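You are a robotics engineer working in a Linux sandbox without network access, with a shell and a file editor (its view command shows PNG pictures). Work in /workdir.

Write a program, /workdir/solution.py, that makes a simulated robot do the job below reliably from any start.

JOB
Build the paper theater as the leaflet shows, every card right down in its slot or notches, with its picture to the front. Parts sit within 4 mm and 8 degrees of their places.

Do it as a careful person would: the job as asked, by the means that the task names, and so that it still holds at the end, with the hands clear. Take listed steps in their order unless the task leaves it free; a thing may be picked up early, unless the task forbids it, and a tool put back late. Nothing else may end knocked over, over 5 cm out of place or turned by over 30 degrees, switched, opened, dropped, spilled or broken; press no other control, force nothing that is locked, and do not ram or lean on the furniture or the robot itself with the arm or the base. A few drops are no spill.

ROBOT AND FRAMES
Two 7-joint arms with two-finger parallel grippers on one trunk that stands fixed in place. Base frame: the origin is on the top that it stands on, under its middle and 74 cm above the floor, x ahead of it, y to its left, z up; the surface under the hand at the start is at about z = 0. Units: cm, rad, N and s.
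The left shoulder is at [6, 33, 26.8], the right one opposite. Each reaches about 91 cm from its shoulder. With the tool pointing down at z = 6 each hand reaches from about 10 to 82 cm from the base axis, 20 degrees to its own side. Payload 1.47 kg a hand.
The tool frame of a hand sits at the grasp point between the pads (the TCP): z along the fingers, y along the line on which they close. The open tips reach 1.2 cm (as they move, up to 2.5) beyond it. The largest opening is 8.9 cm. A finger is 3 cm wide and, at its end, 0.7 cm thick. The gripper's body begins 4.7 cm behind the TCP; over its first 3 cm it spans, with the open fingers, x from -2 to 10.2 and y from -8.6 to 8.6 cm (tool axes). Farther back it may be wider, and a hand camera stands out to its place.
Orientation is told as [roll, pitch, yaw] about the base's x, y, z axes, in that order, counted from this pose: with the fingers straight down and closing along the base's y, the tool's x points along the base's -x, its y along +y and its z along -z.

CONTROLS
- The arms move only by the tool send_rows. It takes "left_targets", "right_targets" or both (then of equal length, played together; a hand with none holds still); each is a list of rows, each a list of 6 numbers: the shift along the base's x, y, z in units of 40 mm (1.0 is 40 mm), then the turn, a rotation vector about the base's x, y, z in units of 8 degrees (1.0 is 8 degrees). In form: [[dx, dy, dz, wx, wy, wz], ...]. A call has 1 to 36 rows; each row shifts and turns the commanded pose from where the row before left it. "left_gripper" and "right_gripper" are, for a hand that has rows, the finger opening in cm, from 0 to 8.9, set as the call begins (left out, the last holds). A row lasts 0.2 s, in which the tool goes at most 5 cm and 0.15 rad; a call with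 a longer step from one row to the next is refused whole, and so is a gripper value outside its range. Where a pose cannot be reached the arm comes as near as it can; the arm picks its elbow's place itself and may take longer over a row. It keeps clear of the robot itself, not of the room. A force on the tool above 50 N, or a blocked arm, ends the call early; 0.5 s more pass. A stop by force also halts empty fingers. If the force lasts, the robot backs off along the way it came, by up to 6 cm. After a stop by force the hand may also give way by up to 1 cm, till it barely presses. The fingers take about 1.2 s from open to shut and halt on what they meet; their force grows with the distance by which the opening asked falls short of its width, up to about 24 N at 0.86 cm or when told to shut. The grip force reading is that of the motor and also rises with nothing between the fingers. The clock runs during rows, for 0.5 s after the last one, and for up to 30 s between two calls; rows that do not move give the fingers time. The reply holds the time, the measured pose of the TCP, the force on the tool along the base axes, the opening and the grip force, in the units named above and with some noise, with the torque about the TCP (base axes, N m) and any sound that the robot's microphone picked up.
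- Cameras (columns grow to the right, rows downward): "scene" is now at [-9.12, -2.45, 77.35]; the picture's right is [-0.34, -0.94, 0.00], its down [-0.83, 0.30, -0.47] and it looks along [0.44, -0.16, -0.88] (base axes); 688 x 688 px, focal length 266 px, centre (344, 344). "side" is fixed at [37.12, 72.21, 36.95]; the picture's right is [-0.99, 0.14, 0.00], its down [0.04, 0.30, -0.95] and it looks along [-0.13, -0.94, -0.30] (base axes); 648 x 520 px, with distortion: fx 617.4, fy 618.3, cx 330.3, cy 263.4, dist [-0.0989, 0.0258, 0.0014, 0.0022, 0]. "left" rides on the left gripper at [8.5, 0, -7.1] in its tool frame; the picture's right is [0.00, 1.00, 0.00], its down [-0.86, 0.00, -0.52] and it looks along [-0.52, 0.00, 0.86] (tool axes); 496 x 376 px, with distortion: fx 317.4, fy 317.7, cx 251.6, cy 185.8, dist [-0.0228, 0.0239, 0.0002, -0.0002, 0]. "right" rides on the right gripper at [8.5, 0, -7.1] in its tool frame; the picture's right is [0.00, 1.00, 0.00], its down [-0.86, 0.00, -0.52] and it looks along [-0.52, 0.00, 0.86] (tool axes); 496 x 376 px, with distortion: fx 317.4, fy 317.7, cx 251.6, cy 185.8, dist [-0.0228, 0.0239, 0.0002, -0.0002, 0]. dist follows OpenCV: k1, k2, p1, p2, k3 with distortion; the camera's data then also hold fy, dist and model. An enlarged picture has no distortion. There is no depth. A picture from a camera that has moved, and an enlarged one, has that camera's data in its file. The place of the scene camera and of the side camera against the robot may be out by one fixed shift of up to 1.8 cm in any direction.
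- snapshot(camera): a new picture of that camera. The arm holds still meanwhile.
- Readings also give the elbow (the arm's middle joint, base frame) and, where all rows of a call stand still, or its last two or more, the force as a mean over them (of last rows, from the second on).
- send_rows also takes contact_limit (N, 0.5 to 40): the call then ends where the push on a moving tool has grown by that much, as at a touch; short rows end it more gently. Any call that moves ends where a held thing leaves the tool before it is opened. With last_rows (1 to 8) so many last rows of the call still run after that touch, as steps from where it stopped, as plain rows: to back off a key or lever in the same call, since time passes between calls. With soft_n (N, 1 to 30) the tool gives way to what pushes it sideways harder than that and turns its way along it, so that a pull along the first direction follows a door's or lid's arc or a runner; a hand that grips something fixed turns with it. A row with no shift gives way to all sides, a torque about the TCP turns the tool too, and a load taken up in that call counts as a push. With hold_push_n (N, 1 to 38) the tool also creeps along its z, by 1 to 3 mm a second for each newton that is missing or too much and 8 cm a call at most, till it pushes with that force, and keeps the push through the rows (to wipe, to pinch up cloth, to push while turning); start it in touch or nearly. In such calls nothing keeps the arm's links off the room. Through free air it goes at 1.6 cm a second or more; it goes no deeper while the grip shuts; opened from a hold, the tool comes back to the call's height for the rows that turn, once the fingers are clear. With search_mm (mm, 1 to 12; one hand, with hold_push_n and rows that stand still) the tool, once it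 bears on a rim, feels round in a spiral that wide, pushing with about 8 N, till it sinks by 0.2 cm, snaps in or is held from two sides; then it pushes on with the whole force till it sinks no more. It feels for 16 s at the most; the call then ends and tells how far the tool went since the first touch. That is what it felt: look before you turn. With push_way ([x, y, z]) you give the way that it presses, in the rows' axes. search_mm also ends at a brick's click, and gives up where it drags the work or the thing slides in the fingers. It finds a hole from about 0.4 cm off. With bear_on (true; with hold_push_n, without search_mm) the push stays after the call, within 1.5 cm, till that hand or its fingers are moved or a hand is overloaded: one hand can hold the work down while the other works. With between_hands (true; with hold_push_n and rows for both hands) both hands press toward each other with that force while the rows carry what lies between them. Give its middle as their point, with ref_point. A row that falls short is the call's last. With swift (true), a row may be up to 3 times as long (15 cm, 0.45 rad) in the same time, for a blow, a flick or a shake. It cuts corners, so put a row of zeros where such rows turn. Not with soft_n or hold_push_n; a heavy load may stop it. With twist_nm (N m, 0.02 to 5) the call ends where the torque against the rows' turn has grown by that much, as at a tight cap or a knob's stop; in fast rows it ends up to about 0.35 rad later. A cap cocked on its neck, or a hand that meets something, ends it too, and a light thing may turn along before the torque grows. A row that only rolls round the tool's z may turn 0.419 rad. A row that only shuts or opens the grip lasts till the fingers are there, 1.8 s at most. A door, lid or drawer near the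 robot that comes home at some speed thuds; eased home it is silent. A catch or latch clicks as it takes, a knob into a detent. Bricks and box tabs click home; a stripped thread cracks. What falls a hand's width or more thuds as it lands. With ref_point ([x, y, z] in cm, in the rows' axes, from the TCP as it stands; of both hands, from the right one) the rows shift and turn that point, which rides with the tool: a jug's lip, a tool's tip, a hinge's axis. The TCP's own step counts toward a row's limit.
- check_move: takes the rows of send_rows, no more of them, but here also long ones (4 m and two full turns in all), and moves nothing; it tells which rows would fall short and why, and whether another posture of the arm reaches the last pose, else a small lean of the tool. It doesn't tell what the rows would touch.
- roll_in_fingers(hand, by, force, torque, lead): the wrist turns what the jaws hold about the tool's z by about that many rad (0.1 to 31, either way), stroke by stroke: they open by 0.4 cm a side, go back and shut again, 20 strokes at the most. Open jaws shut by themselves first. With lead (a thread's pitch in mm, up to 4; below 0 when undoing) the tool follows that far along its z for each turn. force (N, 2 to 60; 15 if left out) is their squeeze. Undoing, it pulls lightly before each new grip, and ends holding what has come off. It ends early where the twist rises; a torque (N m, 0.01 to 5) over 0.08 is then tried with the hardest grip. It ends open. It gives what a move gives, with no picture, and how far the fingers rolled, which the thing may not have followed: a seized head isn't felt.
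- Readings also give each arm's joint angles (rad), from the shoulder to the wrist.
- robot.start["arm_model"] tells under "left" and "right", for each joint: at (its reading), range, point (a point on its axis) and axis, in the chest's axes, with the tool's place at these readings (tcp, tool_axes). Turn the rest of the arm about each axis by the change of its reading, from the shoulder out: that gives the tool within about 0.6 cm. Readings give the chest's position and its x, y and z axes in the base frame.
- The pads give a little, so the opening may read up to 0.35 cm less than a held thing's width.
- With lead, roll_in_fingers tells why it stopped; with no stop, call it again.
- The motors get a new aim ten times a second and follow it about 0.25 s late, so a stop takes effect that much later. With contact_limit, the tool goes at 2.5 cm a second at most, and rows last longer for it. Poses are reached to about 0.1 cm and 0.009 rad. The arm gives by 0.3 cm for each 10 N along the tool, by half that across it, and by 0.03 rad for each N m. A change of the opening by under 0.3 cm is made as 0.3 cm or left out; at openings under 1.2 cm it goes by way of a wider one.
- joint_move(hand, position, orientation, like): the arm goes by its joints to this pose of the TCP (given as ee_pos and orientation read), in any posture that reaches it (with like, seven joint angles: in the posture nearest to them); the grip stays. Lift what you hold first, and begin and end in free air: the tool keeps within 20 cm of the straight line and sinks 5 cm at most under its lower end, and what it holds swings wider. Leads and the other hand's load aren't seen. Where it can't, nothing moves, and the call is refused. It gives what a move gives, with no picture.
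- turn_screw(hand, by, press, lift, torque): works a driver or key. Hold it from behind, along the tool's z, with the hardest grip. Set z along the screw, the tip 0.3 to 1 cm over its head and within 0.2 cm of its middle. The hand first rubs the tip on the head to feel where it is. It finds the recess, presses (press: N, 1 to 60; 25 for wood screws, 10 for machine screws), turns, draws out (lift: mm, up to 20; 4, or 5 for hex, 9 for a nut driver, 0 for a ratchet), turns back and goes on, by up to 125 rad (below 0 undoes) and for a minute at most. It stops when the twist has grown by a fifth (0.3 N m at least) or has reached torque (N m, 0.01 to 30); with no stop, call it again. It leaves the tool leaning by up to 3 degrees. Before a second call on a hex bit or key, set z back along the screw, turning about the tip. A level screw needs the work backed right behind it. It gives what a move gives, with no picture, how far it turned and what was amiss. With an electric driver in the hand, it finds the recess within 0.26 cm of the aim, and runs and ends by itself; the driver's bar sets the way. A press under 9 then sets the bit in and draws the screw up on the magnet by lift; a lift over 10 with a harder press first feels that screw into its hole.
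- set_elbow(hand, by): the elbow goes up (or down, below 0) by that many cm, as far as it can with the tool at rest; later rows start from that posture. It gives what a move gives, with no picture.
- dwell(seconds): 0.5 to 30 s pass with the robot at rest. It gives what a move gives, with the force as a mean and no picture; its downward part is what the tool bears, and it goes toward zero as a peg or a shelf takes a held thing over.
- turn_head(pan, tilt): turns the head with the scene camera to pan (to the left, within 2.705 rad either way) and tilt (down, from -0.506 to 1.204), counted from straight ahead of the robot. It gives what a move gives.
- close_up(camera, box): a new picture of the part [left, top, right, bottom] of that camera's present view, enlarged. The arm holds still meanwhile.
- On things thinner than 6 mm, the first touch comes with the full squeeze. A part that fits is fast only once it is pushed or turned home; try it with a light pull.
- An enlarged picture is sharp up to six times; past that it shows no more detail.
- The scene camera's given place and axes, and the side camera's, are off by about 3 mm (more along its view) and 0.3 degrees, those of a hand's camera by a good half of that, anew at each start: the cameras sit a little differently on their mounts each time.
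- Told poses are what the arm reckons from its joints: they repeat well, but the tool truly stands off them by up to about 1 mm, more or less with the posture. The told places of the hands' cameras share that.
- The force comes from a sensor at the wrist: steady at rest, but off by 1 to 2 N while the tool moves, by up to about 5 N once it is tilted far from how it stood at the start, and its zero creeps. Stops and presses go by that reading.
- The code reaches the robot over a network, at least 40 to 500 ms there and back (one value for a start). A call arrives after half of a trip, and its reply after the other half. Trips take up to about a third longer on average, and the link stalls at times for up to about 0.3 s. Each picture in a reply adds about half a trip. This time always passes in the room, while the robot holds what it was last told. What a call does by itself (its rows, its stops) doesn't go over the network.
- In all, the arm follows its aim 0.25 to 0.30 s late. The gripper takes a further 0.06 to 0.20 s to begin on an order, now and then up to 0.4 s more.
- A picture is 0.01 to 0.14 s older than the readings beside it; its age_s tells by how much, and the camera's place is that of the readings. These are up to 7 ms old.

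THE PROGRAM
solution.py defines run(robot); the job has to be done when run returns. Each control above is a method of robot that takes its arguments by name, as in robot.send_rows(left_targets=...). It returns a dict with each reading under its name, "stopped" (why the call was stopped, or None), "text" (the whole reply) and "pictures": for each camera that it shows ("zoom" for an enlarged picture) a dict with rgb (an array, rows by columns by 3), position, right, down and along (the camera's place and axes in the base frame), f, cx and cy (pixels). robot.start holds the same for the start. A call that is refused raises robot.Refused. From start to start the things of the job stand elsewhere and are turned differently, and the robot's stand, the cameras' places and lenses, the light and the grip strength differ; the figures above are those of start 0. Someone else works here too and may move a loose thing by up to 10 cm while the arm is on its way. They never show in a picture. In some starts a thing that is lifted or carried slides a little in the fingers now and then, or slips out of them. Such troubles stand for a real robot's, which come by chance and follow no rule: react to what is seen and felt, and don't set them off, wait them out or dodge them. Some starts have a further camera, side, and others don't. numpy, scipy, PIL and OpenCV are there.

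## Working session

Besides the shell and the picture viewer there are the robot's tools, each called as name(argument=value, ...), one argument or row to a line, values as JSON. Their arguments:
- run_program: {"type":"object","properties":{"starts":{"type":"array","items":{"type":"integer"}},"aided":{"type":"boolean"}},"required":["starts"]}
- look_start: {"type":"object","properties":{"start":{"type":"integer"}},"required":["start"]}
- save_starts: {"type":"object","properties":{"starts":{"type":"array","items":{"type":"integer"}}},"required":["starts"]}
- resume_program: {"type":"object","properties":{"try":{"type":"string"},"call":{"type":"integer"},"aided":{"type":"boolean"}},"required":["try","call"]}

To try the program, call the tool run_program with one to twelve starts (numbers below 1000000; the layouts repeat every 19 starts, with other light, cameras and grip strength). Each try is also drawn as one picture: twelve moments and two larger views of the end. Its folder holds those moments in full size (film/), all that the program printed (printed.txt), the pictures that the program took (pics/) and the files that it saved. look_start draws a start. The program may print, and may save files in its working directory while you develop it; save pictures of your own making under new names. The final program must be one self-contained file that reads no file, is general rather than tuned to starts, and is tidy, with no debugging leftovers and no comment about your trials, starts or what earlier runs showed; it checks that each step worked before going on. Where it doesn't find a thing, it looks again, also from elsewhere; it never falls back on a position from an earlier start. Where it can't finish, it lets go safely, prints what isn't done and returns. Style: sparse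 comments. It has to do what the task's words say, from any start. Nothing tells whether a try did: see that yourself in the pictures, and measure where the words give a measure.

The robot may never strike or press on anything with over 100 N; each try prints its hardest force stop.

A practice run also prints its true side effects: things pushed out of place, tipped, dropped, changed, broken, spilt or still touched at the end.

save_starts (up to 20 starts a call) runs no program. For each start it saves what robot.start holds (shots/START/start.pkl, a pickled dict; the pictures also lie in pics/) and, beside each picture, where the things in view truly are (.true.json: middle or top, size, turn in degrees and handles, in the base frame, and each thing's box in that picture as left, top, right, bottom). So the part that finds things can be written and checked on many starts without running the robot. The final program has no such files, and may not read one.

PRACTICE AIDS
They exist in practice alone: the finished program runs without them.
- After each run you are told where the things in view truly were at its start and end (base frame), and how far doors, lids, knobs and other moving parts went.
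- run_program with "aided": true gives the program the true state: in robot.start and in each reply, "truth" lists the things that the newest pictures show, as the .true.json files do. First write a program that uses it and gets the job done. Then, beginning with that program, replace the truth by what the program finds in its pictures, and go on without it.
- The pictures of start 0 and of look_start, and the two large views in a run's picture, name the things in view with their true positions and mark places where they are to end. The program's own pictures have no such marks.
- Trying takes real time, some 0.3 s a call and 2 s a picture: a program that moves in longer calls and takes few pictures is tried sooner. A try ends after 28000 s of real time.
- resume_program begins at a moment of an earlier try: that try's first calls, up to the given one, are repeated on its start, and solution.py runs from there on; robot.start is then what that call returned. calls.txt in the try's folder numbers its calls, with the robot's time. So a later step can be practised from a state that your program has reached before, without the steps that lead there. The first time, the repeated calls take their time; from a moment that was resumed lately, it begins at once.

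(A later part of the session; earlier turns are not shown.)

```bash
cd /workdir && wc -l src/* && cat src/e_job.py
```

```text
   306 src/a_kit.py
   344 src/b_arm.py
   311 src/c_vision.py
   267 src/c_vision2.py
   312 src/c_vision3.py
   117 src/d_rig.py
   640 src/e_job.py
  2297 total


# ---------------------------------------------------------------- getting about

class Mover:
    """Moves the arms, one at a time, and keeps track of the card that one of them carries."""

    def __init__(self, robot):
        self.rig = Rig(robot)
        self.base, self.holders, self.cards = make_kit()
        self.boards = [self.base, *self.holders]
        self.planner = Planner(robot.start, self.base, self.cards)
        self.hand, self.card, self.hold = None, None, None
        self.trail = []

    def load(self, hand):
        """Points of the card that a hand carries, in its tool frame."""
        if self.card is not None and hand == self.hand:
            return apply(self.hold, self.card.points[::5])
        return None

    def note_place(self, card, pose):
        self.trail = [apply(pose, card.centre) * (1, 1, 0), *self.trail[:1]]

    def check_grip(self):
        self.note_place(self.card, self.rig.tool(self.hand) @ self.hold)
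        if self.rig.opening(self.hand) < 0.12:
            self.card.berth, self.card = None, None
            raise Trouble("the card has slipped out of the fingers")

    def clear_upward(self, hand):
        """Lifts a hand, and what it holds, above the cards."""
        lowest = self.planner.gaps(hand, self.rig.joints(hand)[None], self.load(hand))[2][0]
        if lowest < CRUISE - 2:
            self.rig.rise(hand, CRUISE - lowest)

    def swing(self, hand, posture, halvings=2):
        """Goes by the joints; a refused move is halved, and in the end gone in a straight line."""
        pose = self.planner.arms[hand].tool_poses(posture[None])[0]
        try:
            return self.rig.swing(hand, pose, posture)
        except Trouble:
            if not halvings:
                return self.rig.line(hand, [pose])
            return all(self.swing(hand, q, halvings - 1) for q in ((self.rig.joints(hand) + posture) / 2, posture))

    def travel(self, hand, posture):
        if np.abs(self.rig.joints(hand) - posture).max() < 0.03:
            return
        self.clear_upward(hand)
        load = self.load(hand)
        for q in self.planner.route(hand, self.rig.joints(hand), posture, knuckles(self.rig.opening(hand)) if load is None else load):
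            arrived = self.swing(hand, q)
            if load is not None:
                self.check_grip()
            if not (arrived or self.rig.felt_a_drop() and self.swing(hand, q)):
                raise OutOfReach(f"the {hand} arm was stopped on its way")

    def park(self, *hands):
        for hand in hands:
            if np.abs(self.rig.joints(hand) - PARKED).max() > 0.3:
                self.travel(hand, PARKED)

    def go(self, hand, station):
        self.park(other_hand(hand))
        self.travel(hand, station.posture)

    def descend(self, hand, pose, plumb=0.4):
        """Goes down to a pose in what should be free air; the last stretch is plumb, which settles the arm."""
        for _ in range(2):
            if self.rig.line(hand, [shift(z=plumb) @ pose, pose], 0.5, 5, rest=1):
                return
            self.rig.rise(hand, 0.5)
        raise Trouble("the hand met something on its way down")


# ---------------------------------------------------------------- looking

TABLE = ((30, -5), (24, 58))
BALL = 1.15 * np.vstack([np.eye(3), -np.eye(3), corners((-0.58, 0.58) * 3)])
# Bearings from which to look for a fallen card, and how sure of its pose one must be to stop after them.
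HUNT_ROUNDS = (((90, 270), 1.3), ((0, 180), 1.05), ((45, 135, 270), 0.9), ((90, 225, 315), 0.75))


class Surveyor(Mover):
    """Finds the boards, the cameras' errors and fallen cards."""

    def __init__(self, robot):
        super().__init__(robot)
        self.mount_error = {hand: np.eye(4) for hand in HANDS}
        self.head_error = {hand: np.eye(4) for hand in HANDS}
        self.overview = None

    def standing(self):
        return [card for card in self.cards if card.berth]

    def cards_on(self, board):
        return [(card, card.berth.local) for card in self.standing() if card.berth.board is board]

    def own_view(self, hand):
        """A hand camera's picture, without what the fingers and their card hide."""
        view, tool = self.rig.snapshot(hand), self.rig.tool(hand)
        view.pose = view.pose @ self.mount_error[hand]
        solids = hand_solids(tool, self.rig.opening(hand), 14)
        if self.load(hand) is not None:
            solids += card_solids(self.card, tool @ self.hold, lean=0)
        return view.behind(solids)

    def head_view(self, points, hand):
        """An enlarged picture from the head, placed as a hand's readings have it."""
        view = self.rig.close_up(apply(inverse(self.head_error[hand]), points))
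        view.pose = self.head_error[hand] @ view.pose
        return view

    def table_view(self, points):
        """A picture from the head without what the arms hide."""
        spheres = np.vstack([arm.spheres(self.rig.joints(hand)[None])[0] for hand, arm in self.planner.arms.items()])
        return self.head_view(points, HANDS[0]).behind([centre + radius * BALL for *centre, radius in spheres])

    def search(self, view, board):
        """Looks for a board in a picture: anywhere at first, later round its last place."""
        last, cards = board.pose, self.cards_on(board)
        guesses = list(board_guesses(view, board, *(TABLE if last is None else (last[:2, 3], (13, 13))), 3))
        fits = []
        for guess in guesses + ([] if last is None else [last]):
            for _ in range(3):
                guess = guess @ turn(z=np.pi)
                if last is not None and abs(wrap(yaw_of(guess) - yaw_of(last))) > 1.2:
                    continue
                fit = fit_board(view, board, guess, cards, 2)
                guess = levelled(fit.pose) if fit.quality > 0.65 else guess
                if fit.quality > 0.65 + 8 / (fit.count + 1) and (last is not None or self.is_known_by_its_cards(view, fit, cards)):
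                    fits.append(fit)
        if fits:
            best = max(fits, key=lambda fit: fit.quality + fit.count / 500 - 0.4 * is_a_slot_off(view, board, fit.pose, cards))
            board.pose, board.just_found = levelled(best.pose), True
        return bool(fits)

    @staticmethod
    def is_known_by_its_cards(view, fit, cards):
        if not cards:
            return fit.quality > 0.8 and fit.count > 70
        card, local = max(cards, key=lambda item: item[0].height)
        share, in_sight = max(tint_share(view, card, fit.pose @ local @ turn(x=lean)) for lean in (-0.06, 0, 0.06))
        return share > 0.35 and in_sight > 0.6

    def lookouts(self, near):
        """Pictures of the table, from the head and then from the hands."""
        for x, y in near:
            yield self.table_view(corners((x - 24, x + 24, y - 30, y + 30, 0, 2)))
        for x, y in near:
            for hand in sorted(HANDS, key=lambda hand: -y * self.planner.arms[hand].side):
                poses = [shift(x, y, 36) @ turn(z=yaw) @ shift(-12) @ TOOL_DOWN for yaw in np.radians([0, 60, -60, 180])]
                try:
                    self.go(hand, self.planner.best_station(hand, poses))
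                except OutOfReach:
                    continue
                if self.load(hand) is None:
                    self.rig.fingers(hand, WIDE_OPEN)
                yield self.own_view(hand)

    def find(self, *boards):
        self.park(*HANDS)
        near = [board.pose[:2, 3] for board in boards if board.pose is not None]
        missing = list(boards)
        for view in self.lookouts(near or [(30, -5), (30, 25), (28, -38)]):
            missing = [board for board in missing if not self.search(view, board)]
            if not missing:
                return
        raise Trouble(f"the {missing[0].name} was not found")

    def find_again(self, board):
        """A board that turns out to have stayed put keeps its pose, even if the next looks at it are poor."""
        last = board.pose
        self.find(board)
        if are_close(last, board.pose, 0.4, 0.025):
            board.pose, board.vouched_for = last, True

    def check_boards(self):
        """Looks from the head whether the boards still stand where they did."""
        self.park(*HANDS)
        view = self.table_view(np.vstack([apply(board.pose, corners((-11, 11, -9, 9, 0, 0))) for board in self.boards]))
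        for board in self.boards:
            if fit_board(view, board, board.pose, self.cards_on(board), 0).quality < 0.55:
                with contextlib.suppress(Trouble):
                    self.find_again(board)

    def look(self, hand, board):
        """Takes a board's pose anew from the hand above it."""
        view, last = self.own_view(hand), board.pose
        for reach in (0, 1.5):
            fit = fit_board(view, board, last, self.cards_on(board), reach)
            if fit.quality > (0.7 if board.just_found or not reach else 0.85) and fit.count > 10:
                board.pose, board.just_found = levelled(fit.pose), False
                return
        if not board.vouched_for:
            raise Moved(board)

    def calibrate_mount(self, hand):
        """Turns the hand above the bare base, which shows how its camera truly sits."""
        base = self.base
        x, y = base.pose[:2, 3]
        poses = [shift(max(x, 20), y, 22) @ turn(z=yaw) @ TOOL_DOWN for yaw in np.radians([0, 90, 180, 270])]
        posture = self.planner.best_station(hand, poses).posture
        self.park(other_hand(hand))
        self.rig.fingers(hand, WIDE_OPEN)
        views = []
        for roll in (-2.3, -0.77, 0.77, 2.3):
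            self.travel(hand, np.r_[posture[:6], roll])
            self.rig.pause(hand)
            views.append(self.own_view(hand))
        for view in views[::-1]:
            fits = [fit_board(view, base, base.pose @ turn(z=yaw), [], 3) for yaw in (0, np.pi)]
            error, fit = camera_fix(views, base, levelled(max(fits, key=lambda fit: fit.quality).pose))
            if fit.quality > 0.8:
                self.mount_error[hand], base.pose = self.mount_error[hand] @ error, fit.pose
                return
        raise Moved(base)

    def base_from_head(self):
        """Where the head camera, as it is told to sit, sees the bare base."""
        self.park(*HANDS)
        view = self.rig.close_up(apply(self.base.pose, corners((-14, 14, -11, 11, 0, 2))))
        fit = fit_board(view, self.base, self.base.pose, [], 3)
        for _ in range(3):
            fit = refine(view, fit.pose, board_edges(self.base, view.eye(fit.pose)), WOOD, (1, 1, 1, 1e-3, 1e-3, 0.01))
        if fit.quality < 0.7:
            raise Moved(self.base)
        return fit.pose

    def calibrate(self, hand):
        """Ties a hand's camera and the head camera to that hand's readings."""
        before = self.base_from_head()
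        self.calibrate_mount(hand)
        after = self.base_from_head()
        if norm(after[:2, 3] - before[:2, 3]) > 0.3 or norm(rotvec(inverse(before) @ after)) > 0.02:
            raise Moved(self.base)
        self.head_error[hand] = self.base.pose @ inverse(after)
        return True

    def sighting(self, view, middle, viewer=None):
        spheres = [MAST_SPHERES]
        for hand, arm in self.planner.arms.items():
            spheres.append(arm.spheres(self.rig.joints(hand)[None])[0, (arm.links < 6) | (hand != viewer)])
        return Sighting(view, self.boards, self.standing(), np.vstack(spheres) + (0, 0, 0, 1.2), middle)

    def survey(self):
        """Takes the view of the whole table, by which other things are later told from a fallen card."""
        self.find(*self.holders)
        self.overview = self.sighting(self.head_view(corners((-10, 55, -55, 50, 0, 0)), HANDS[0]), np.array([25, 0, 0]))
        return True

    def hand_sightings(self, hand, aim, bearings):
        """Sightings of a place along bearings that count from the slots of the nearest board."""
        yaw = yaw_of(min(self.boards, key=lambda board: norm(board.pose[:3, 3] - aim)).pose)
        self.rig.fingers(hand, WIDE_OPEN)
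        for bearing in bearings:
            station = self.planner.view_station(hand, aim, yaw + deg(bearing))
            if station.posture is not None:
                with contextlib.suppress(OutOfReach):
                    self.go(hand, station)
                    self.rig.pause(hand)
                    yield self.sighting(self.own_view(hand), aim, hand)

    def hunt(self, card, middle, doubted):
        """Looks round a place from ever more sides; gives how sure it is, the card's pose and the sightings."""
        hunt, aim = Hunt(card, middle, self.boards, self.overview), middle
        hand = min(HANDS, key=lambda hand: norm(self.planner.arms[hand].points[0] - middle))
        self.park(*HANDS)
        hunt.add(self.sighting(self.head_view(middle + corners((-22, 22, -22, 22, 0, 0)), hand), middle))
        for bearings, wanted in HUNT_ROUNDS:
            for sighting in self.hand_sightings(hand, aim * (1, 1, 0) + (0, 0, 2), bearings):
                hunt.add(sighting)
            pose, rank, lead = hunt.verdict(self.standing(), doubted)
            sureness, centre = rank + min(lead, 0.4), apply(pose, card.centre)
            if sureness > wanted and norm((centre - aim)[:2]) < 10 and len(hunt.sightings) > 1:
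                break
            aim = centre if sureness > 0.7 else middle
        return sureness, pose, hunt.sightings

    def locate(self, card, doubted):
        """Hunts for a card where it was last held, then before that, then all over the table."""
        places = self.trail + [np.array([x, y, 0.0]) for x, y in ((14, 0), (30, 25), (30, -28), (40, 0))]
        self.check_boards()
        results = []
        for count, middle in enumerate(places):
            results.append(self.hunt(card, middle, doubted))
            sureness, pose, sightings = max(results, key=lambda result: result[0])
            if sureness > max(0.8 - 0.07 * count, 0.55):
                return pose, sightings
        raise GivenUp(f"the {card.name} has dropped and was not found")


# ---------------------------------------------------------------- the job

SEATED = 0.3
ATTEMPTS = 40
SLOT_TRIES = [(0, 0), (0, 0.13), (0, -0.13), (0.25, 0.06), (-0.25, -0.06), (0, 0.26), (0, -0.26)]
NOTCH_TRIES = [(0, 0), (0.25, 0), (-0.25, 0), (0, 0.25), (0, -0.25)]


class Record:
    """What has been tried with the card at hand."""

    def __init__(self):
        self.plans, self.tools, self.poses = [], [], []
        self.misses = self.presses = 0
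        self.origin = None


class Builder(Surveyor):
    """Takes each card to its place."""

    def __init__(self, robot):
        super().__init__(robot)
        self.plan, self.tried = None, Record()

    def shut_on(self, card, hand, hold, opening):
        """Shuts the fingers; tells whether they hold a card, which may still be askew between them."""
        self.rig.fingers(hand, 0)
        if not 0.12 < self.rig.opening(hand) < max(0.7, opening - 0.8):
            self.rig.fingers(hand, opening)
            return False
        self.hand, self.card, self.hold, self.tried.misses = hand, card, hold, 0
        return True

    def lift(self, gently):
        self.rig.rise(self.hand, gently, 0.4)
        self.check_grip()
        self.card.berth = None
        self.clear_upward(self.hand)
        self.check_grip()

    def pick(self, card):
        self.plan = plan = self.planner.plan(card, self.tried.plans)
        hand, berth = plan.hand, card.berth
        self.rig.fingers(hand, pick_opening(card))
        self.go(hand, plan.pick)
        self.look(hand, berth.board)
        self.tried.origin, self.trail = berth, []
        self.note_place(card, berth.pose)
        fingers_in = card.height - apply(inverse(plan.hold), corners(hand_boxes(0)[0]))[:, 2].min()
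        try:
            self.descend(hand, berth.pose @ shift(z=fingers_in + 1) @ inverse(plan.hold))
            self.look(hand, berth.board)
            self.descend(hand, berth.pose @ inverse(plan.hold), fingers_in + 0.6)
            if not self.shut_on(card, hand, plan.hold, pick_opening(card)):
                raise Trouble("the fingers did not close on the card")
        except (Moved, OutOfReach):
            raise
        except Trouble:
            self.tried.plans.append(plan)
            card.berth = None
            raise
        self.lift(berth.depth + 0.7)

    def fit_held(self, view, tool):
        """Fits the held card, which may have slid; a fallen one may also face the other way."""
        card, fits = self.card, []
        guesses = [(np.eye(4), 0.7, 0.08)] + [(shift(z=down) @ turn(y=angle), 1.6, 0.2)
                                              for down in (0, 1.2) for angle in (0, 0.3, -0.3)]
        for hold in [self.hold] if card.facing_known else [self.hold, self.hold @ turn(z=np.pi)]:
            tries = []
            for guess, reach, swing in guesses:
                tries.append(fit_card(view, card, tool @ guess @ hold, reach, swing))
                if tries[-1].quality > 0.93:
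                    break
            fits.append(max(tries, key=lambda fit: fit.quality))
        if card.facing_known:
            return fits[0]
        return max(fits, key=lambda fit: fit.quality + 0.2 * (shows_a_picture(view, card, fit.pose) == (view.eye(fit.pose)[1] < 0)))

    def show(self):
        """Holds the card up to the head camera, if need be both ways round, to see how it sits in the fingers."""
        hand, card = self.hand, self.card
        ends = [self.rig.joints(hand)] + ([self.plan.landing.station.posture] if self.plan.landing.berth else [])
        for show in sorted(self.planner.show_stations(hand, self.load(hand)), key=lambda show: norm(show.posture - ends).sum()):
            self.go(hand, show)
            self.rig.pause(hand)
            self.check_grip()
            tool = self.rig.tool(hand)
            around = corners((-card.half_width - 3, card.half_width + 3, 0, 0, -3.5, card.height + 2))
            fit = self.fit_held(self.head_view(apply(tool @ self.hold, around), hand).behind(hand_solids(tool, 0.3)), tool)
            if fit.quality > 0.75:
                self.hold = inverse(tool) @ (self.unbiased(tool, fit.pose) if card.facing_known else fit.pose)
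                card.facing_known = True
                return
        raise Trouble("the head camera does not make out the card in the fingers")

    def unbiased(self, tool, seen):
        """A card does not rise or creep level in the fingers: where it seems to, the head camera's place is corrected."""
        off = inverse(tool @ self.plan.hold) @ seen
        aside, _, rise = off[:3, 3]
        if self.tried.poses or max(abs(aside), abs(rise)) > 0.35 or norm(rotvec(off)) > 0.012:
            return seen
        correction = shift(*-seen[:3, :3] @ (0.6 * aside, 0, max(rise, 0)))
        self.head_error[self.hand] = correction @ self.head_error[self.hand]
        return correction @ seen

    def tool_for(self, pose):
        return pose @ inverse(self.hold)

    def height_above(self, pose):
        """How far the held card is above a pose."""
        return (inverse(pose) @ self.rig.tool(self.hand) @ self.hold)[2, 3]

    def slant(self, berth):
        """How a card leans as it enters: a long foot goes in by one corner, and the slot guides the rest."""
        if not berth.is_slot or self.card.half_foot < 5:
            return np.eye(4)
        corner = math.copysign(self.card.half_foot, apply(inverse(self.hold), (1, 0, 0))[0])
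        return shift(corner) @ turn(y=0.4 / corner) @ shift(-corner)

    def feed_in(self, berth, goal, early):
        """Pushes the card to a goal; where it lands on a rim, lifts it and tries a little aside."""
        hand, slant, rim = self.hand, self.slant(berth), berth.depth - early
        drift = np.zeros(2)
        for aside in SLOT_TRIES if berth.is_slot else NOTCH_TRIES:
            def at(height, lean=np.eye(4)):
                return self.tool_for(goal @ shift(*aside - drift, height) @ lean)

            if slant[2, 3]:
                self.rig.line(hand, [at(rim + 0.6, slant), at(rim - 0.55, slant)], 0.12, 3.5)
                if self.height_above(goal @ slant) < rim - 0.3:
                    self.rig.line(hand, [at(max(rim - 1, 0)), at(0 if early else -0.3)], 0.12, 8)
            else:
                self.rig.line(hand, [at(rim + 0.6), at(0 if early else -0.3)], 0.12, 8)
            self.check_grip()
            above = self.height_above(goal)
            if above < min(0.7, rim - 0.3):
                return above
            drift[1] += 0.4 * np.clip((inverse(goal) @ self.rig.tool(hand) @ self.hold)[1, 3] - aside[1], -0.15, 0.15)
            self.rig.rise(hand, max(rim + 0.9 + slant[2, 3] - above, 0.5), 0.5)
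            if above > rim + slant[2, 3] + 0.45:
                raise Trouble("the card has slid in the fingers")
        raise Trouble("the card does not go in")

    def place(self, landing):
        hand, card, berth, release = self.hand, self.card, landing.berth, landing.release
        self.go(hand, landing.station)
        self.rig.pause(hand)
        self.check_grip()
        self.look(hand, berth.board)
        early = release[2, 3]
        self.descend(hand, self.tool_for(berth.pose @ release @ shift(z=berth.depth - early + 1.2) @ self.slant(berth)))
        self.look(hand, berth.board)
        above = early + self.feed_in(berth, berth.pose @ release, early)
        self.rig.fingers(hand, RELEASE_OPENING)
        pushed_squarely = abs(inverse(self.hold)[0, 3]) < 5
        card.berth, card.home, self.card = berth, berth in card.seats and abs(above) < 0.25 and pushed_squarely, None
        self.rig.rise(hand, 3, 0.6)
        self.clear_upward(hand)

    def press_home(self, card):
        """Presses on a card's top with shut fingertips, and feels whether it is right down."""
        hand, hold, station = self.planner.press_plan(card, {hand: self.rig.joints(hand) for hand in HANDS})
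        self.rig.fingers(hand, 0)
        self.go(hand, station)
        self.look(hand, self.base)
        self.tried.presses += 1
        touching = card.berth.pose @ inverse(hold)
        self.rig.line(hand, [shift(z=card.berth.depth + 0.6) @ touching], 0.5, 5, rest=1)
        for force in (4, 10):
            self.rig.line(hand, [shift(z=-0.6) @ touching], 0.12, force)
            above = self.rig.tool(hand)[2, 3] - touching[2, 3]
            if above < 0.2:
                break
        self.rig.rise(hand, 2, 0.6)
        self.clear_upward(hand)
        if abs(above) > SEATED:
            self.note_place(card, card.berth.pose)
            card.berth = None
            raise Trouble("the card is not right down in its place")
        card.home = True
        return above

    def lay_down(self):
        """Lays the held card flat on the table."""
        hand, terrain = self.hand, Terrain(self.boards, self.standing(), [self.overview])
        station = laying_station(self.planner, terrain, self.card, hand, self.hold)
        self.go(hand, station)
        self.rig.line(hand, [station.low], 0.5, 4)
        self.check_grip()
        self.rig.fingers(hand, 3)
        self.card = None
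        self.rig.line(hand, [self.rig.aim[hand] @ shift(z=-7)], 1)
        self.clear_upward(hand)

    def put_down(self, card):
        """Sets the held card in its seat; if it does not go in as it is held, in a holder, or else on the table."""
        misses = self.tried.misses
        landing = self.planner.landing(card, self.hand, self.hold, card.seats if misses < 2 else [], card.rests if misses < 4 else [])
        if landing.berth is not self.plan.landing.berth:
            self.tried.plans.append(self.plan)
        if landing.berth:
            self.place(landing)
        else:
            self.lay_down()

    def berth_at(self, card, pose):
        """The seat or the holder's slot in which a card stands upright at this pose, if any."""
        for seat in card.seats:
            if card.mismatch(pose, seat.pose) < (1.2 if self.tried.presses < 2 else 0.35) and self.tried.presses < 4:
                return seat
        origin = self.tried.origin
        for holder in self.holders:
            local = inverse(holder.pose) @ pose
            for _, v, _ in holder.slots:
                places = [shift(local[0, 3], v, 0.5) @ turn(z=yaw) for yaw in (0, np.pi)]
                for place in sorted(places, key=lambda place: place[0, 0] * -origin.local[0, 0]):
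                    if card.mismatch(local, place) < 0.4 + 0.04 * card.height:
                        return Berth(holder, place, origin.depth)
        return None

    def seize(self, card, grasp):
        """Moves the open fingers over the edge of a fallen card, and lifts it."""
        self.plan = plan = grasp.plan
        hand = plan.hand
        self.tried.tools.append((hand, grasp.tool))
        self.rig.fingers(hand, grasp.opening)
        self.go(hand, plan.pick)
        self.descend(hand, plan.pick.low)
        if not self.rig.line(hand, [grasp.tool], 0.3, 4):
            self.rig.aim[hand] = self.rig.tool(hand)
            self.rig.line(hand, [self.rig.aim[hand] @ shift(z=-0.12)])
        short = (inverse(self.rig.tool(hand)) @ grasp.tool)[2, 3]
        if not self.shut_on(card, hand, shift(z=short) @ plan.hold, grasp.opening):
            self.rig.line(hand, [plan.pick.low], 0.5)
            raise Trouble("the fingers did not close on the fallen card")
        self.lift(4)

    def drag(self, slide):
        """Slides a lying card along under the fingertips."""
        hand, first = slide.hand, slide.tools[0]
        self.tried.tools.append((hand, first))
        self.rig.fingers(hand, slide.opening)
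        self.go(hand, slide.station)
        self.descend(hand, shift(z=2) @ first)
        if not self.rig.line(hand, [shift(z=-1.5) @ first], 0.2, 6):
            level = shift(z=self.rig.aim[hand][2, 3] - first[2, 3])
            self.rig.wipe(hand, level @ slide.tools[1:], 0.4)
        self.rig.rise(hand, 2, 0.5)
        self.clear_upward(hand)

    def recover(self, card):
        """Finds a lost card, and takes it up or gets it to where it can be taken."""
        pose, sightings = self.locate(card, self.tried.poses)
        self.tried.poses.append(pose)
        self.trail = []
        self.note_place(card, pose)
        card.berth = self.berth_at(card, pose)
        if card.berth:
            card.facing_known &= card.berth in card.seats or are_close(card.berth.pose, self.tried.origin.pose, 3, 0.1)
            return
        card.facing_known = False
        terrain = Terrain(self.boards, self.standing(), [self.overview, *sightings], apply(pose, card.fine))
        salvage = Salvage(self.planner, card, pose, terrain, self.tried.tools)
        grasp = salvage.grasp()
        is_easy = grasp.plan and grasp.plan.landing.berth and grasp.cost - grasp.plan.landing.cost < 11
        slide = None if is_easy else salvage.slide()
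        if slide:
            self.drag(slide)
            self.note_place(card, slide.motion @ pose)
        elif grasp.plan:
            self.seize(card, grasp)
        else:
            raise Trouble("no hand gets at the fallen card")

    def advance(self, card):
        """Takes a card a stage nearer home from wherever it has got to; tells whether it is there."""
        if self.card is None and card.berth is None:
            self.recover(card)
        elif self.card is None and card.berth in card.seats:
            self.press_home(card)
        else:
            try:
                if self.card is None:
                    self.pick(card)
                if self.tried.misses < 5:
                    self.show()
                self.put_down(card)
            except Moved:
                raise
            except Trouble as trouble:
                self.tried.misses += 1
                if isinstance(trouble, OutOfReach):
                    self.tried.plans.append(self.plan)
                raise
        return card.home

    def persist(self, step, *arguments):
        """Repeats a step until it tells that it is through."""
        last, moved = "it took too many attempts", None
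        for _ in range(ATTEMPTS):
            try:
                for board in self.boards:
                    board.vouched_for = False
                if moved:
                    self.find_again(moved)
                    moved = None
                if step(*arguments):
                    return
            except Moved as trouble:
                moved = trouble.board
            except Trouble as trouble:
                last = str(trouble)
        raise GivenUp(last)

    def prepare(self):
        self.park(*HANDS)
        self.rig.face_the_table()
        self.find(*self.boards)
        for hand in HANDS:
            self.persist(self.calibrate, hand)
        self.persist(self.survey)

    def build(self):
        self.prepare()
        for card in self.cards:
            self.tried = Record()
            self.persist(self.advance, card)

    def withdraw(self):
        """Lays down any card that is still held, and takes the hands away."""
        if self.card is not None:
            with contextlib.suppress(Trouble):
                self.lay_down()
        for hand in HANDS:
            with contextlib.suppress(Trouble):
                self.park(hand)


def run(robot):
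    builder = Builder(robot)
    try:
        builder.build()
    except (Trouble, GivenUp) as trouble:
        missing = ", ".join(card.name for card in builder.cards if not card.home)
        print(f"Not finished, because {trouble}. Not in place: {missing}.")
    builder.withdraw()
```

```bash
cd /workdir && cp -r src bak/src_v7 && export OMP_NUM_THREADS=1 OPENBLAS_NUM_THREADS=1 && python3 dev/mk.py && wc solution.py && cat dev/mk.py && cat dev/x_drop.py && cat dev/brief.sh
```

```text
2477 lines
  2477  15364 128855 solution.py
#!/usr/bin/env python3
# mk.py [final] [cards=0,1] [resume=run:call] [extra=file]
import sys,glob,pickle,base64
code=''.join(open(f).read() for f in sorted(glob.glob('/workdir/src/*.py')))
a=dict(x.split('=',1) if '=' in x else (x,1) for x in sys.argv[1:])
if 'final' not in a:
    code+=open('/workdir/dev/wrap.py').read()
    if 'cards' in a: code+="DEV['cards']=[%s]\n"%a['cards']
    if 'resume' in a:
        run,call=a['resume'].split(':'); d=pickle.load(open(glob.glob(f'/workdir/runs/{run}*/log.pkl')[0],'rb'))
        code+="DEV['resume']=%r\nDEV['start']=%r\n"%(base64.b64encode(d['states'][int(call)]),base64.b64encode(pickle.dumps({k:d['start'][k] for k in ('arm_model',)})))
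        code+="DEV['ov']=%r\n"%base64.b64encode(pickle.dumps(d['ov']))
    if 'extra' in a: code+=''.join(open(f).read() for f in a['extra'].split(','))
    if 'py' in a: code+=a['py']+'\n'
compile(code,'solution.py','exec'); open('/workdir/solution.py','w').write(code); print(len(code.splitlines()),'lines')

RNG = np.random.default_rng()
def let_slip(b, toward=None):
    h = b.hand; row = np.zeros(6)
    if toward is not None:
        way = toward[:3, 3] - b.rig.tool(h)[:3, 3]; row[:3] = way / max(norm(way), 8) * RNG.uniform(1, 3.5) / 4
    b.rig.rows(h, [row] * 3, **{h + '_gripper': 0.62}); b.rig.aim[h] = b.rig.tool(h)
    b.rig.rows(h, [np.zeros(6)] * 3); b.rig.fingers(h, 0)
    b.check_grip()
def maybe_drop(b, stage, posture=None):
    if b.card is None or DROPS.get(b.card.name, (None,))[0] != stage: return
    _, f = DROPS.pop(b.card.name); h = b.hand; print('  HARNESS drop', stage, '%.2f' % f)
    if stage == 'lift':
        lowest = b.planner.gaps(h, b.rig.joints(h)[None], b.load(h))[2][0]
        b.rig.rise(h, (CRUISE - lowest) * (0.45 + 0.55 * f)); return let_slip(b)
    q = b.rig.joints(h); arm = b.planner.arms[h]
    _travel(b, h, q + f * (posture - q)); let_slip(b, arm.tool_poses((q + min(f + 0.2, 1) * (posture - q))[None])[0])
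_travel, _clear = Builder.travel, Builder.clear_upward
def travel(self, hand, posture):
    if self.load(hand) is not None:
        maybe_drop(self, 'show' if any(np.allclose(s.posture, posture) for s in self.planner.show_stations(hand, self.load(hand))) else 'base', posture)
    return _travel(self, hand, posture)
def clear_upward(self, hand):
    if self.load(hand) is not None: maybe_drop(self, 'lift')
    return _clear(self, hand)
Builder.travel, Builder.clear_upward = travel, clear_upward
NAMES = [c.name for c in make_kit()[2]]
def random_drops(names, p=(0.4, 0.3, 0.3)): return {n: (RNG.choice(['lift', 'show', 'base'], p=p), RNG.uniform(0, 1)) for n in names}
DROPS = {}
#!/bin/bash
d=$(ls -d /workdir/runs/$1* | head -1); f=$d/log.txt; [ -f $f ] || f=$d/printed.txt
grep -v -E '^\s+(File|return|try:|self\.|r = |~|\^|Builder|above|raise|if not|like)|look .*reach 0|^Traceback|^$|^\.$' $f | cut -c1-${2:-170}
```

run_program(
  starts=[0,3,5,8],
  aided=true,
)

```text
start 0: the program ran to its end; ended at 842 s after 373 calls; force stops 0; side effects: none; picture: runs/030_start0/film.png
truly, at the start (base frame, cm): theater base middle [36.8, -12.0, 1.1], turned -136.0 degrees; night sky card middle [31.7, -38.8, 7.5], turned -77.0 degrees; hill card middle [42.5, 14.6, 4.3], turned -110.0 degrees; pine tree card middle [25.6, -45.6, 5.2], turned -77.0 degrees; cottage card middle [34.4, 13.4, 4.4], turned -110.0 degrees; hedgehog card middle [23.5, -36.3, 3.2], turned -77.0 degrees; toadstool card middle [37.5, 21.8, 3.6], turned -110.0 degrees; fence card middle [17.4, -42.1, 2.4], turned -77.0 degrees; stage arch middle [46.2, 13.3, 7.5], turned -110.0 degrees; notched rail middle [32.4, 18.4, 2.2], turned -110.0 degrees; notched rail middle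 [20.9, -41.3, 2.2], turned -77.0 degrees; moon hanger middle [28.0, -39.7, 4.0], turned -77.0 degrees; cloud hanger middle [39.2, 15.9, 3.3], turned -110.0 degrees; card holder middle [39.2, 15.9, 0.9], turned -110.0 degrees; leaflet middle [63.5, -13.0, 13.3], turned -89.0 degrees; mini mister middle [38.3, 33.5, 4.1], turned -90.0 degrees
truly, at the end (base frame, cm): theater base middle [36.6, -12.0, 1.1], turned -135.0 degrees; night sky card middle [40.9, -16.2, 7.7], turned -135.0 degrees; hill card middle [39.1, -14.6, 4.5], turned -135.0 degrees; pine tree card middle [40.7, -9.6, 5.3], turned -135.0 degrees; cottage card middle [35.1, -15.2, 4.6], turned -135.0 degrees; hedgehog card middle [36.7, -10.2, 3.4], turned -135.0 degrees; toadstool card middle [31.8, -15.1, 3.8], turned -135.0 degrees; fence card middle [34.1, -9.4, 2.6], turned -135.0 degrees; stage arch middle [32.4, -7.8, 7.7], turned -135.0 degrees; notched rail middle [42.3, -6.4, 14.2], turned 135.0 degrees; notched rail middle [30.9, -17.6, 14.2], turned -45.0 degrees; moon hanger middle [38.3, -13.7, 12.8], turned -135.0 degrees; cloud hanger middle [34.9, -10.3, 13.5], turned -135.0 degrees
TRUTH bad=0: night -0.08 0.01 0.00 y0 t0 | hill 0.06 0.01 0. END t842 calls 373 pics 89 cpu 31

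start 3: the program ran to its end; ended at 1602 s after 708 calls; force stops 0; side effects: none; picture: runs/030_start3/film.png
truly, at the start (base frame, cm): theater base middle [30.8, 5.9, 1.1], turned 95.0 degrees; night sky card middle [40.0, -25.0, 7.5], turned -96.0 degrees; hill card middle [29.3, 30.1, 4.3], turned -108.0 degrees; pine tree card middle [32.0, -29.3, 5.2], turned -96.0 degrees; cottage card middle [21.2, 28.5, 4.4], turned -108.0 degrees; hedgehog card middle [33.1, -19.9, 3.2], turned -96.0 degrees; toadstool card middle [23.9, 37.1, 3.6], turned -108.0 degrees; fence card middle [25.4, -23.4, 2.4], turned -96.0 degrees; stage arch middle [32.9, 28.9, 7.5], turned -108.0 degrees; notched rail middle [19.0, 33.4, 2.2], turned -108.0 degrees; notched rail middle [29.0, -23.8, 2.2], turned -96.0 degrees; moon hanger middle [36.1, -24.6, 4.0], turned -96.0 degrees; cloud hanger middle [25.8, 31.2, 3.3], turned -108.0 degrees; leaflet middle [53.7, 12.1, 13.3], turned -93.0 degrees; mini mister middle [38.3, 48.5, 4.1], turned -90.0 degrees; black dauber middle [45.3, 48.5, 3.9], turned -105.0 degrees
truly, at the end (base frame, cm): theater base middle [30.9, 5.8, 1.1], turned 95.0 degrees; night sky card middle [24.9, 5.3, 7.7], turned 95.0 degrees; hill card middle [27.3, 5.5, 4.5], turned 95.0 degrees; pine tree card middle [30.1, 1.1, 5.3], turned 95.0 degrees; cottage card middle [29.4, 9.1, 4.6], turned 95.0 degrees; hedgehog card middle [32.2, 4.7, 3.4], turned 95.0 degrees; toadstool card middle [31.6, 11.5, 3.8], turned 95.0 degrees; fence card middle [34.5, 6.1, 2.6], turned 95.0 degrees; stage arch middle [36.9, 6.4, 7.7], turned 95.0 degrees; notched rail middle [31.6, -2.1, 14.2], turned -175.0 degrees; notched rail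 middle [30.2, 13.8, 14.2], turned 5.0 degrees; moon hanger middle [28.5, 5.7, 12.8], turned 95.0 degrees; cloud hanger middle [33.3, 6.0, 13.5], turned 95.0 degrees; heart page middle [13.8, -70.3, 1.5], turned -88.0 degrees; flower page middle [22.8, -70.3, 1.5], turned -92.0 degrees; page rest middle [13.8, -70.3, 0.6], turned -90.0 degrees
TRUTH bad=0: night 0.03 0.02 0.00 y-0 t0 | hill 0.02 0.01 0. END t1602 calls 708 pics 158 cpu 211

start 5: the program ran to its end; ended at 845 s after 373 calls; force stops 0; side effects: none; picture: runs/030_start5/film.png
truly, at the start (base frame, cm): theater base middle [37.6, -0.9, 1.1], turned 150.0 degrees; night sky card middle [35.6, -30.6, 7.5], turned -103.0 degrees; hill card middle [36.0, 27.6, 4.3], turned -88.0 degrees; pine tree card middle [27.2, -34.0, 5.2], turned -103.0 degrees; cottage card middle [29.0, 23.4, 4.4], turned -88.0 degrees; hedgehog card middle [29.3, -24.7, 3.2], turned -103.0 degrees; toadstool card middle [28.7, 32.3, 3.6], turned -88.0 degrees; fence card middle [21.3, -27.3, 2.4], turned -103.0 degrees; stage arch middle [39.9, 27.7, 7.5], turned -88.0 degrees; notched rail middle [25.3, 27.2, 2.2], turned -88.0 degrees; notched rail middle [24.8, -28.1, 2.2], turned -103.0 degrees; moon hanger middle [31.8, -29.7, 4.0], turned -103.0 degrees; cloud hanger middle [32.4, 27.5, 3.3], turned -88.0 degrees; black dauber middle [45.3, 43.5, 3.9], turned -105.0 degrees; pink dauber middle [45.3, 50.5, 3.9], turned -65.0 degrees; mini mister middle [38.3, 43.5, 4.1], turned -90.0 degrees
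truly, at the end (base frame, cm): theater base middle [37.4, -0.9, 1.1], turned 150.0 degrees; night sky card middle [34.4, -6.1, 7.7], turned 150.0 degrees; hill card middle [35.6, -4.1, 4.5], turned 150.0 degrees; pine tree card middle [40.8, -4.3, 5.3], turned 150.0 degrees; cottage card middle [33.9, -0.3, 4.6], turned 150.0 degrees; hedgehog card middle [39.2, -0.6, 3.4], turned 150.0 degrees; toadstool card middle [33.1, 2.9, 3.8], turned 150.0 degrees; fence card middle [39.3, 2.1, 2.6], turned 150.0 degrees; stage arch middle [40.4, 4.3, 7.7], turned 150.0 degrees; notched rail middle [44.3, -4.9, 14.2], turned -120.0 degrees; notched rail middle [30.5, 3.1, 14.2], turned 60.0 degrees; moon hanger middle [36.2, -3.0, 12.8], turned 150.0 degrees; cloud hanger middle [38.6, 1.1, 13.5], turned 150.0 degrees; dauber cap middle [24.3, 57.5, 1.0], turned 90.0 degrees; dauber cap middle [24.3, 50.5, 1.0], turned 90.0 degrees; heart page middle [13.8, -75.3, 1.5], turned -88.0 degrees
TRUTH bad=0: night -0.00 0.00 0.00 y-0 t0 | hill -0.04 0.07 END t844 calls 373 pics 83 cpu 28

start 8: the program ran to its end; ended at 1242 s after 597 calls; force stops 0; side effects: none; picture: runs/030_start8/film.png
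truly, at the start (base frame, cm): theater base middle [23.9, -5.4, 1.1], turned 24.0 degrees; night sky card middle [45.3, -32.2, 7.5], turned -66.0 degrees; hill card middle [26.8, 20.4, 4.3], turned -106.0 degrees; pine tree card middle [40.5, -40.0, 5.2], turned -66.0 degrees; cottage card middle [18.8, 18.5, 4.4], turned -106.0 degrees; hedgehog card middle [36.7, -31.3, 3.2], turned -66.0 degrees; toadstool card middle [21.3, 27.2, 3.6], turned -106.0 degrees; fence card middle [31.9, -38.2, 2.4], turned -66.0 degrees; stage arch middle [30.5, 19.3, 7.5], turned -106.0 degrees; notched rail middle [16.4, 23.3, 2.2], turned -106.0 degrees; notched rail middle [35.2, -36.7, 2.2], turned -66.0 degrees; moon hanger middle [41.7, -33.8, 4.0], turned -66.0 degrees; cloud hanger middle [23.4, 21.4, 3.3], turned -106.0 degrees; leaflet middle [62.5, 5.8, 13.3], turned -96.0 degrees; mini mister middle [38.3, 38.5, 4.1], turned -90.0 degrees; black dauber middle [45.3, 38.5, 3.9], turned -105.0 degrees
truly, at the end (base frame, cm): theater base middle [23.9, -5.6, 1.1], turned 24.0 degrees; night sky card middle [21.4, -0.1, 7.7], turned 24.0 degrees; hill card middle [22.4, -2.3, 4.5], turned 24.0 degrees; pine tree card middle [19.2, -6.4, 5.3], turned 24.0 degrees; cottage card middle [26.5, -3.1, 4.6], turned 24.0 degrees; hedgehog card middle [23.2, -7.2, 3.4], turned 25.0 degrees; toadstool card middle [29.5, -4.4, 3.8], turned 24.0 degrees; fence card middle [25.4, -8.9, 2.6], turned 25.0 degrees; stage arch middle [26.4, -11.0, 7.7], turned 24.0 degrees; notched rail middle [16.6, -8.9, 14.2], turned 115.0 degrees; notched rail middle [31.2, -2.3, 14.2], turned 115.0 degrees; moon hanger middle [22.9, -3.4, 12.8], turned 24.0 degrees; cloud hanger middle [25.0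, -7.7, 13.5], turned 24.0 degrees
TRUTH bad=0: night -0.02 0.04 0.00 y-0 t0 | hill -0.01 0.02 END t1242 calls 597 pics 114 cpu 46
```

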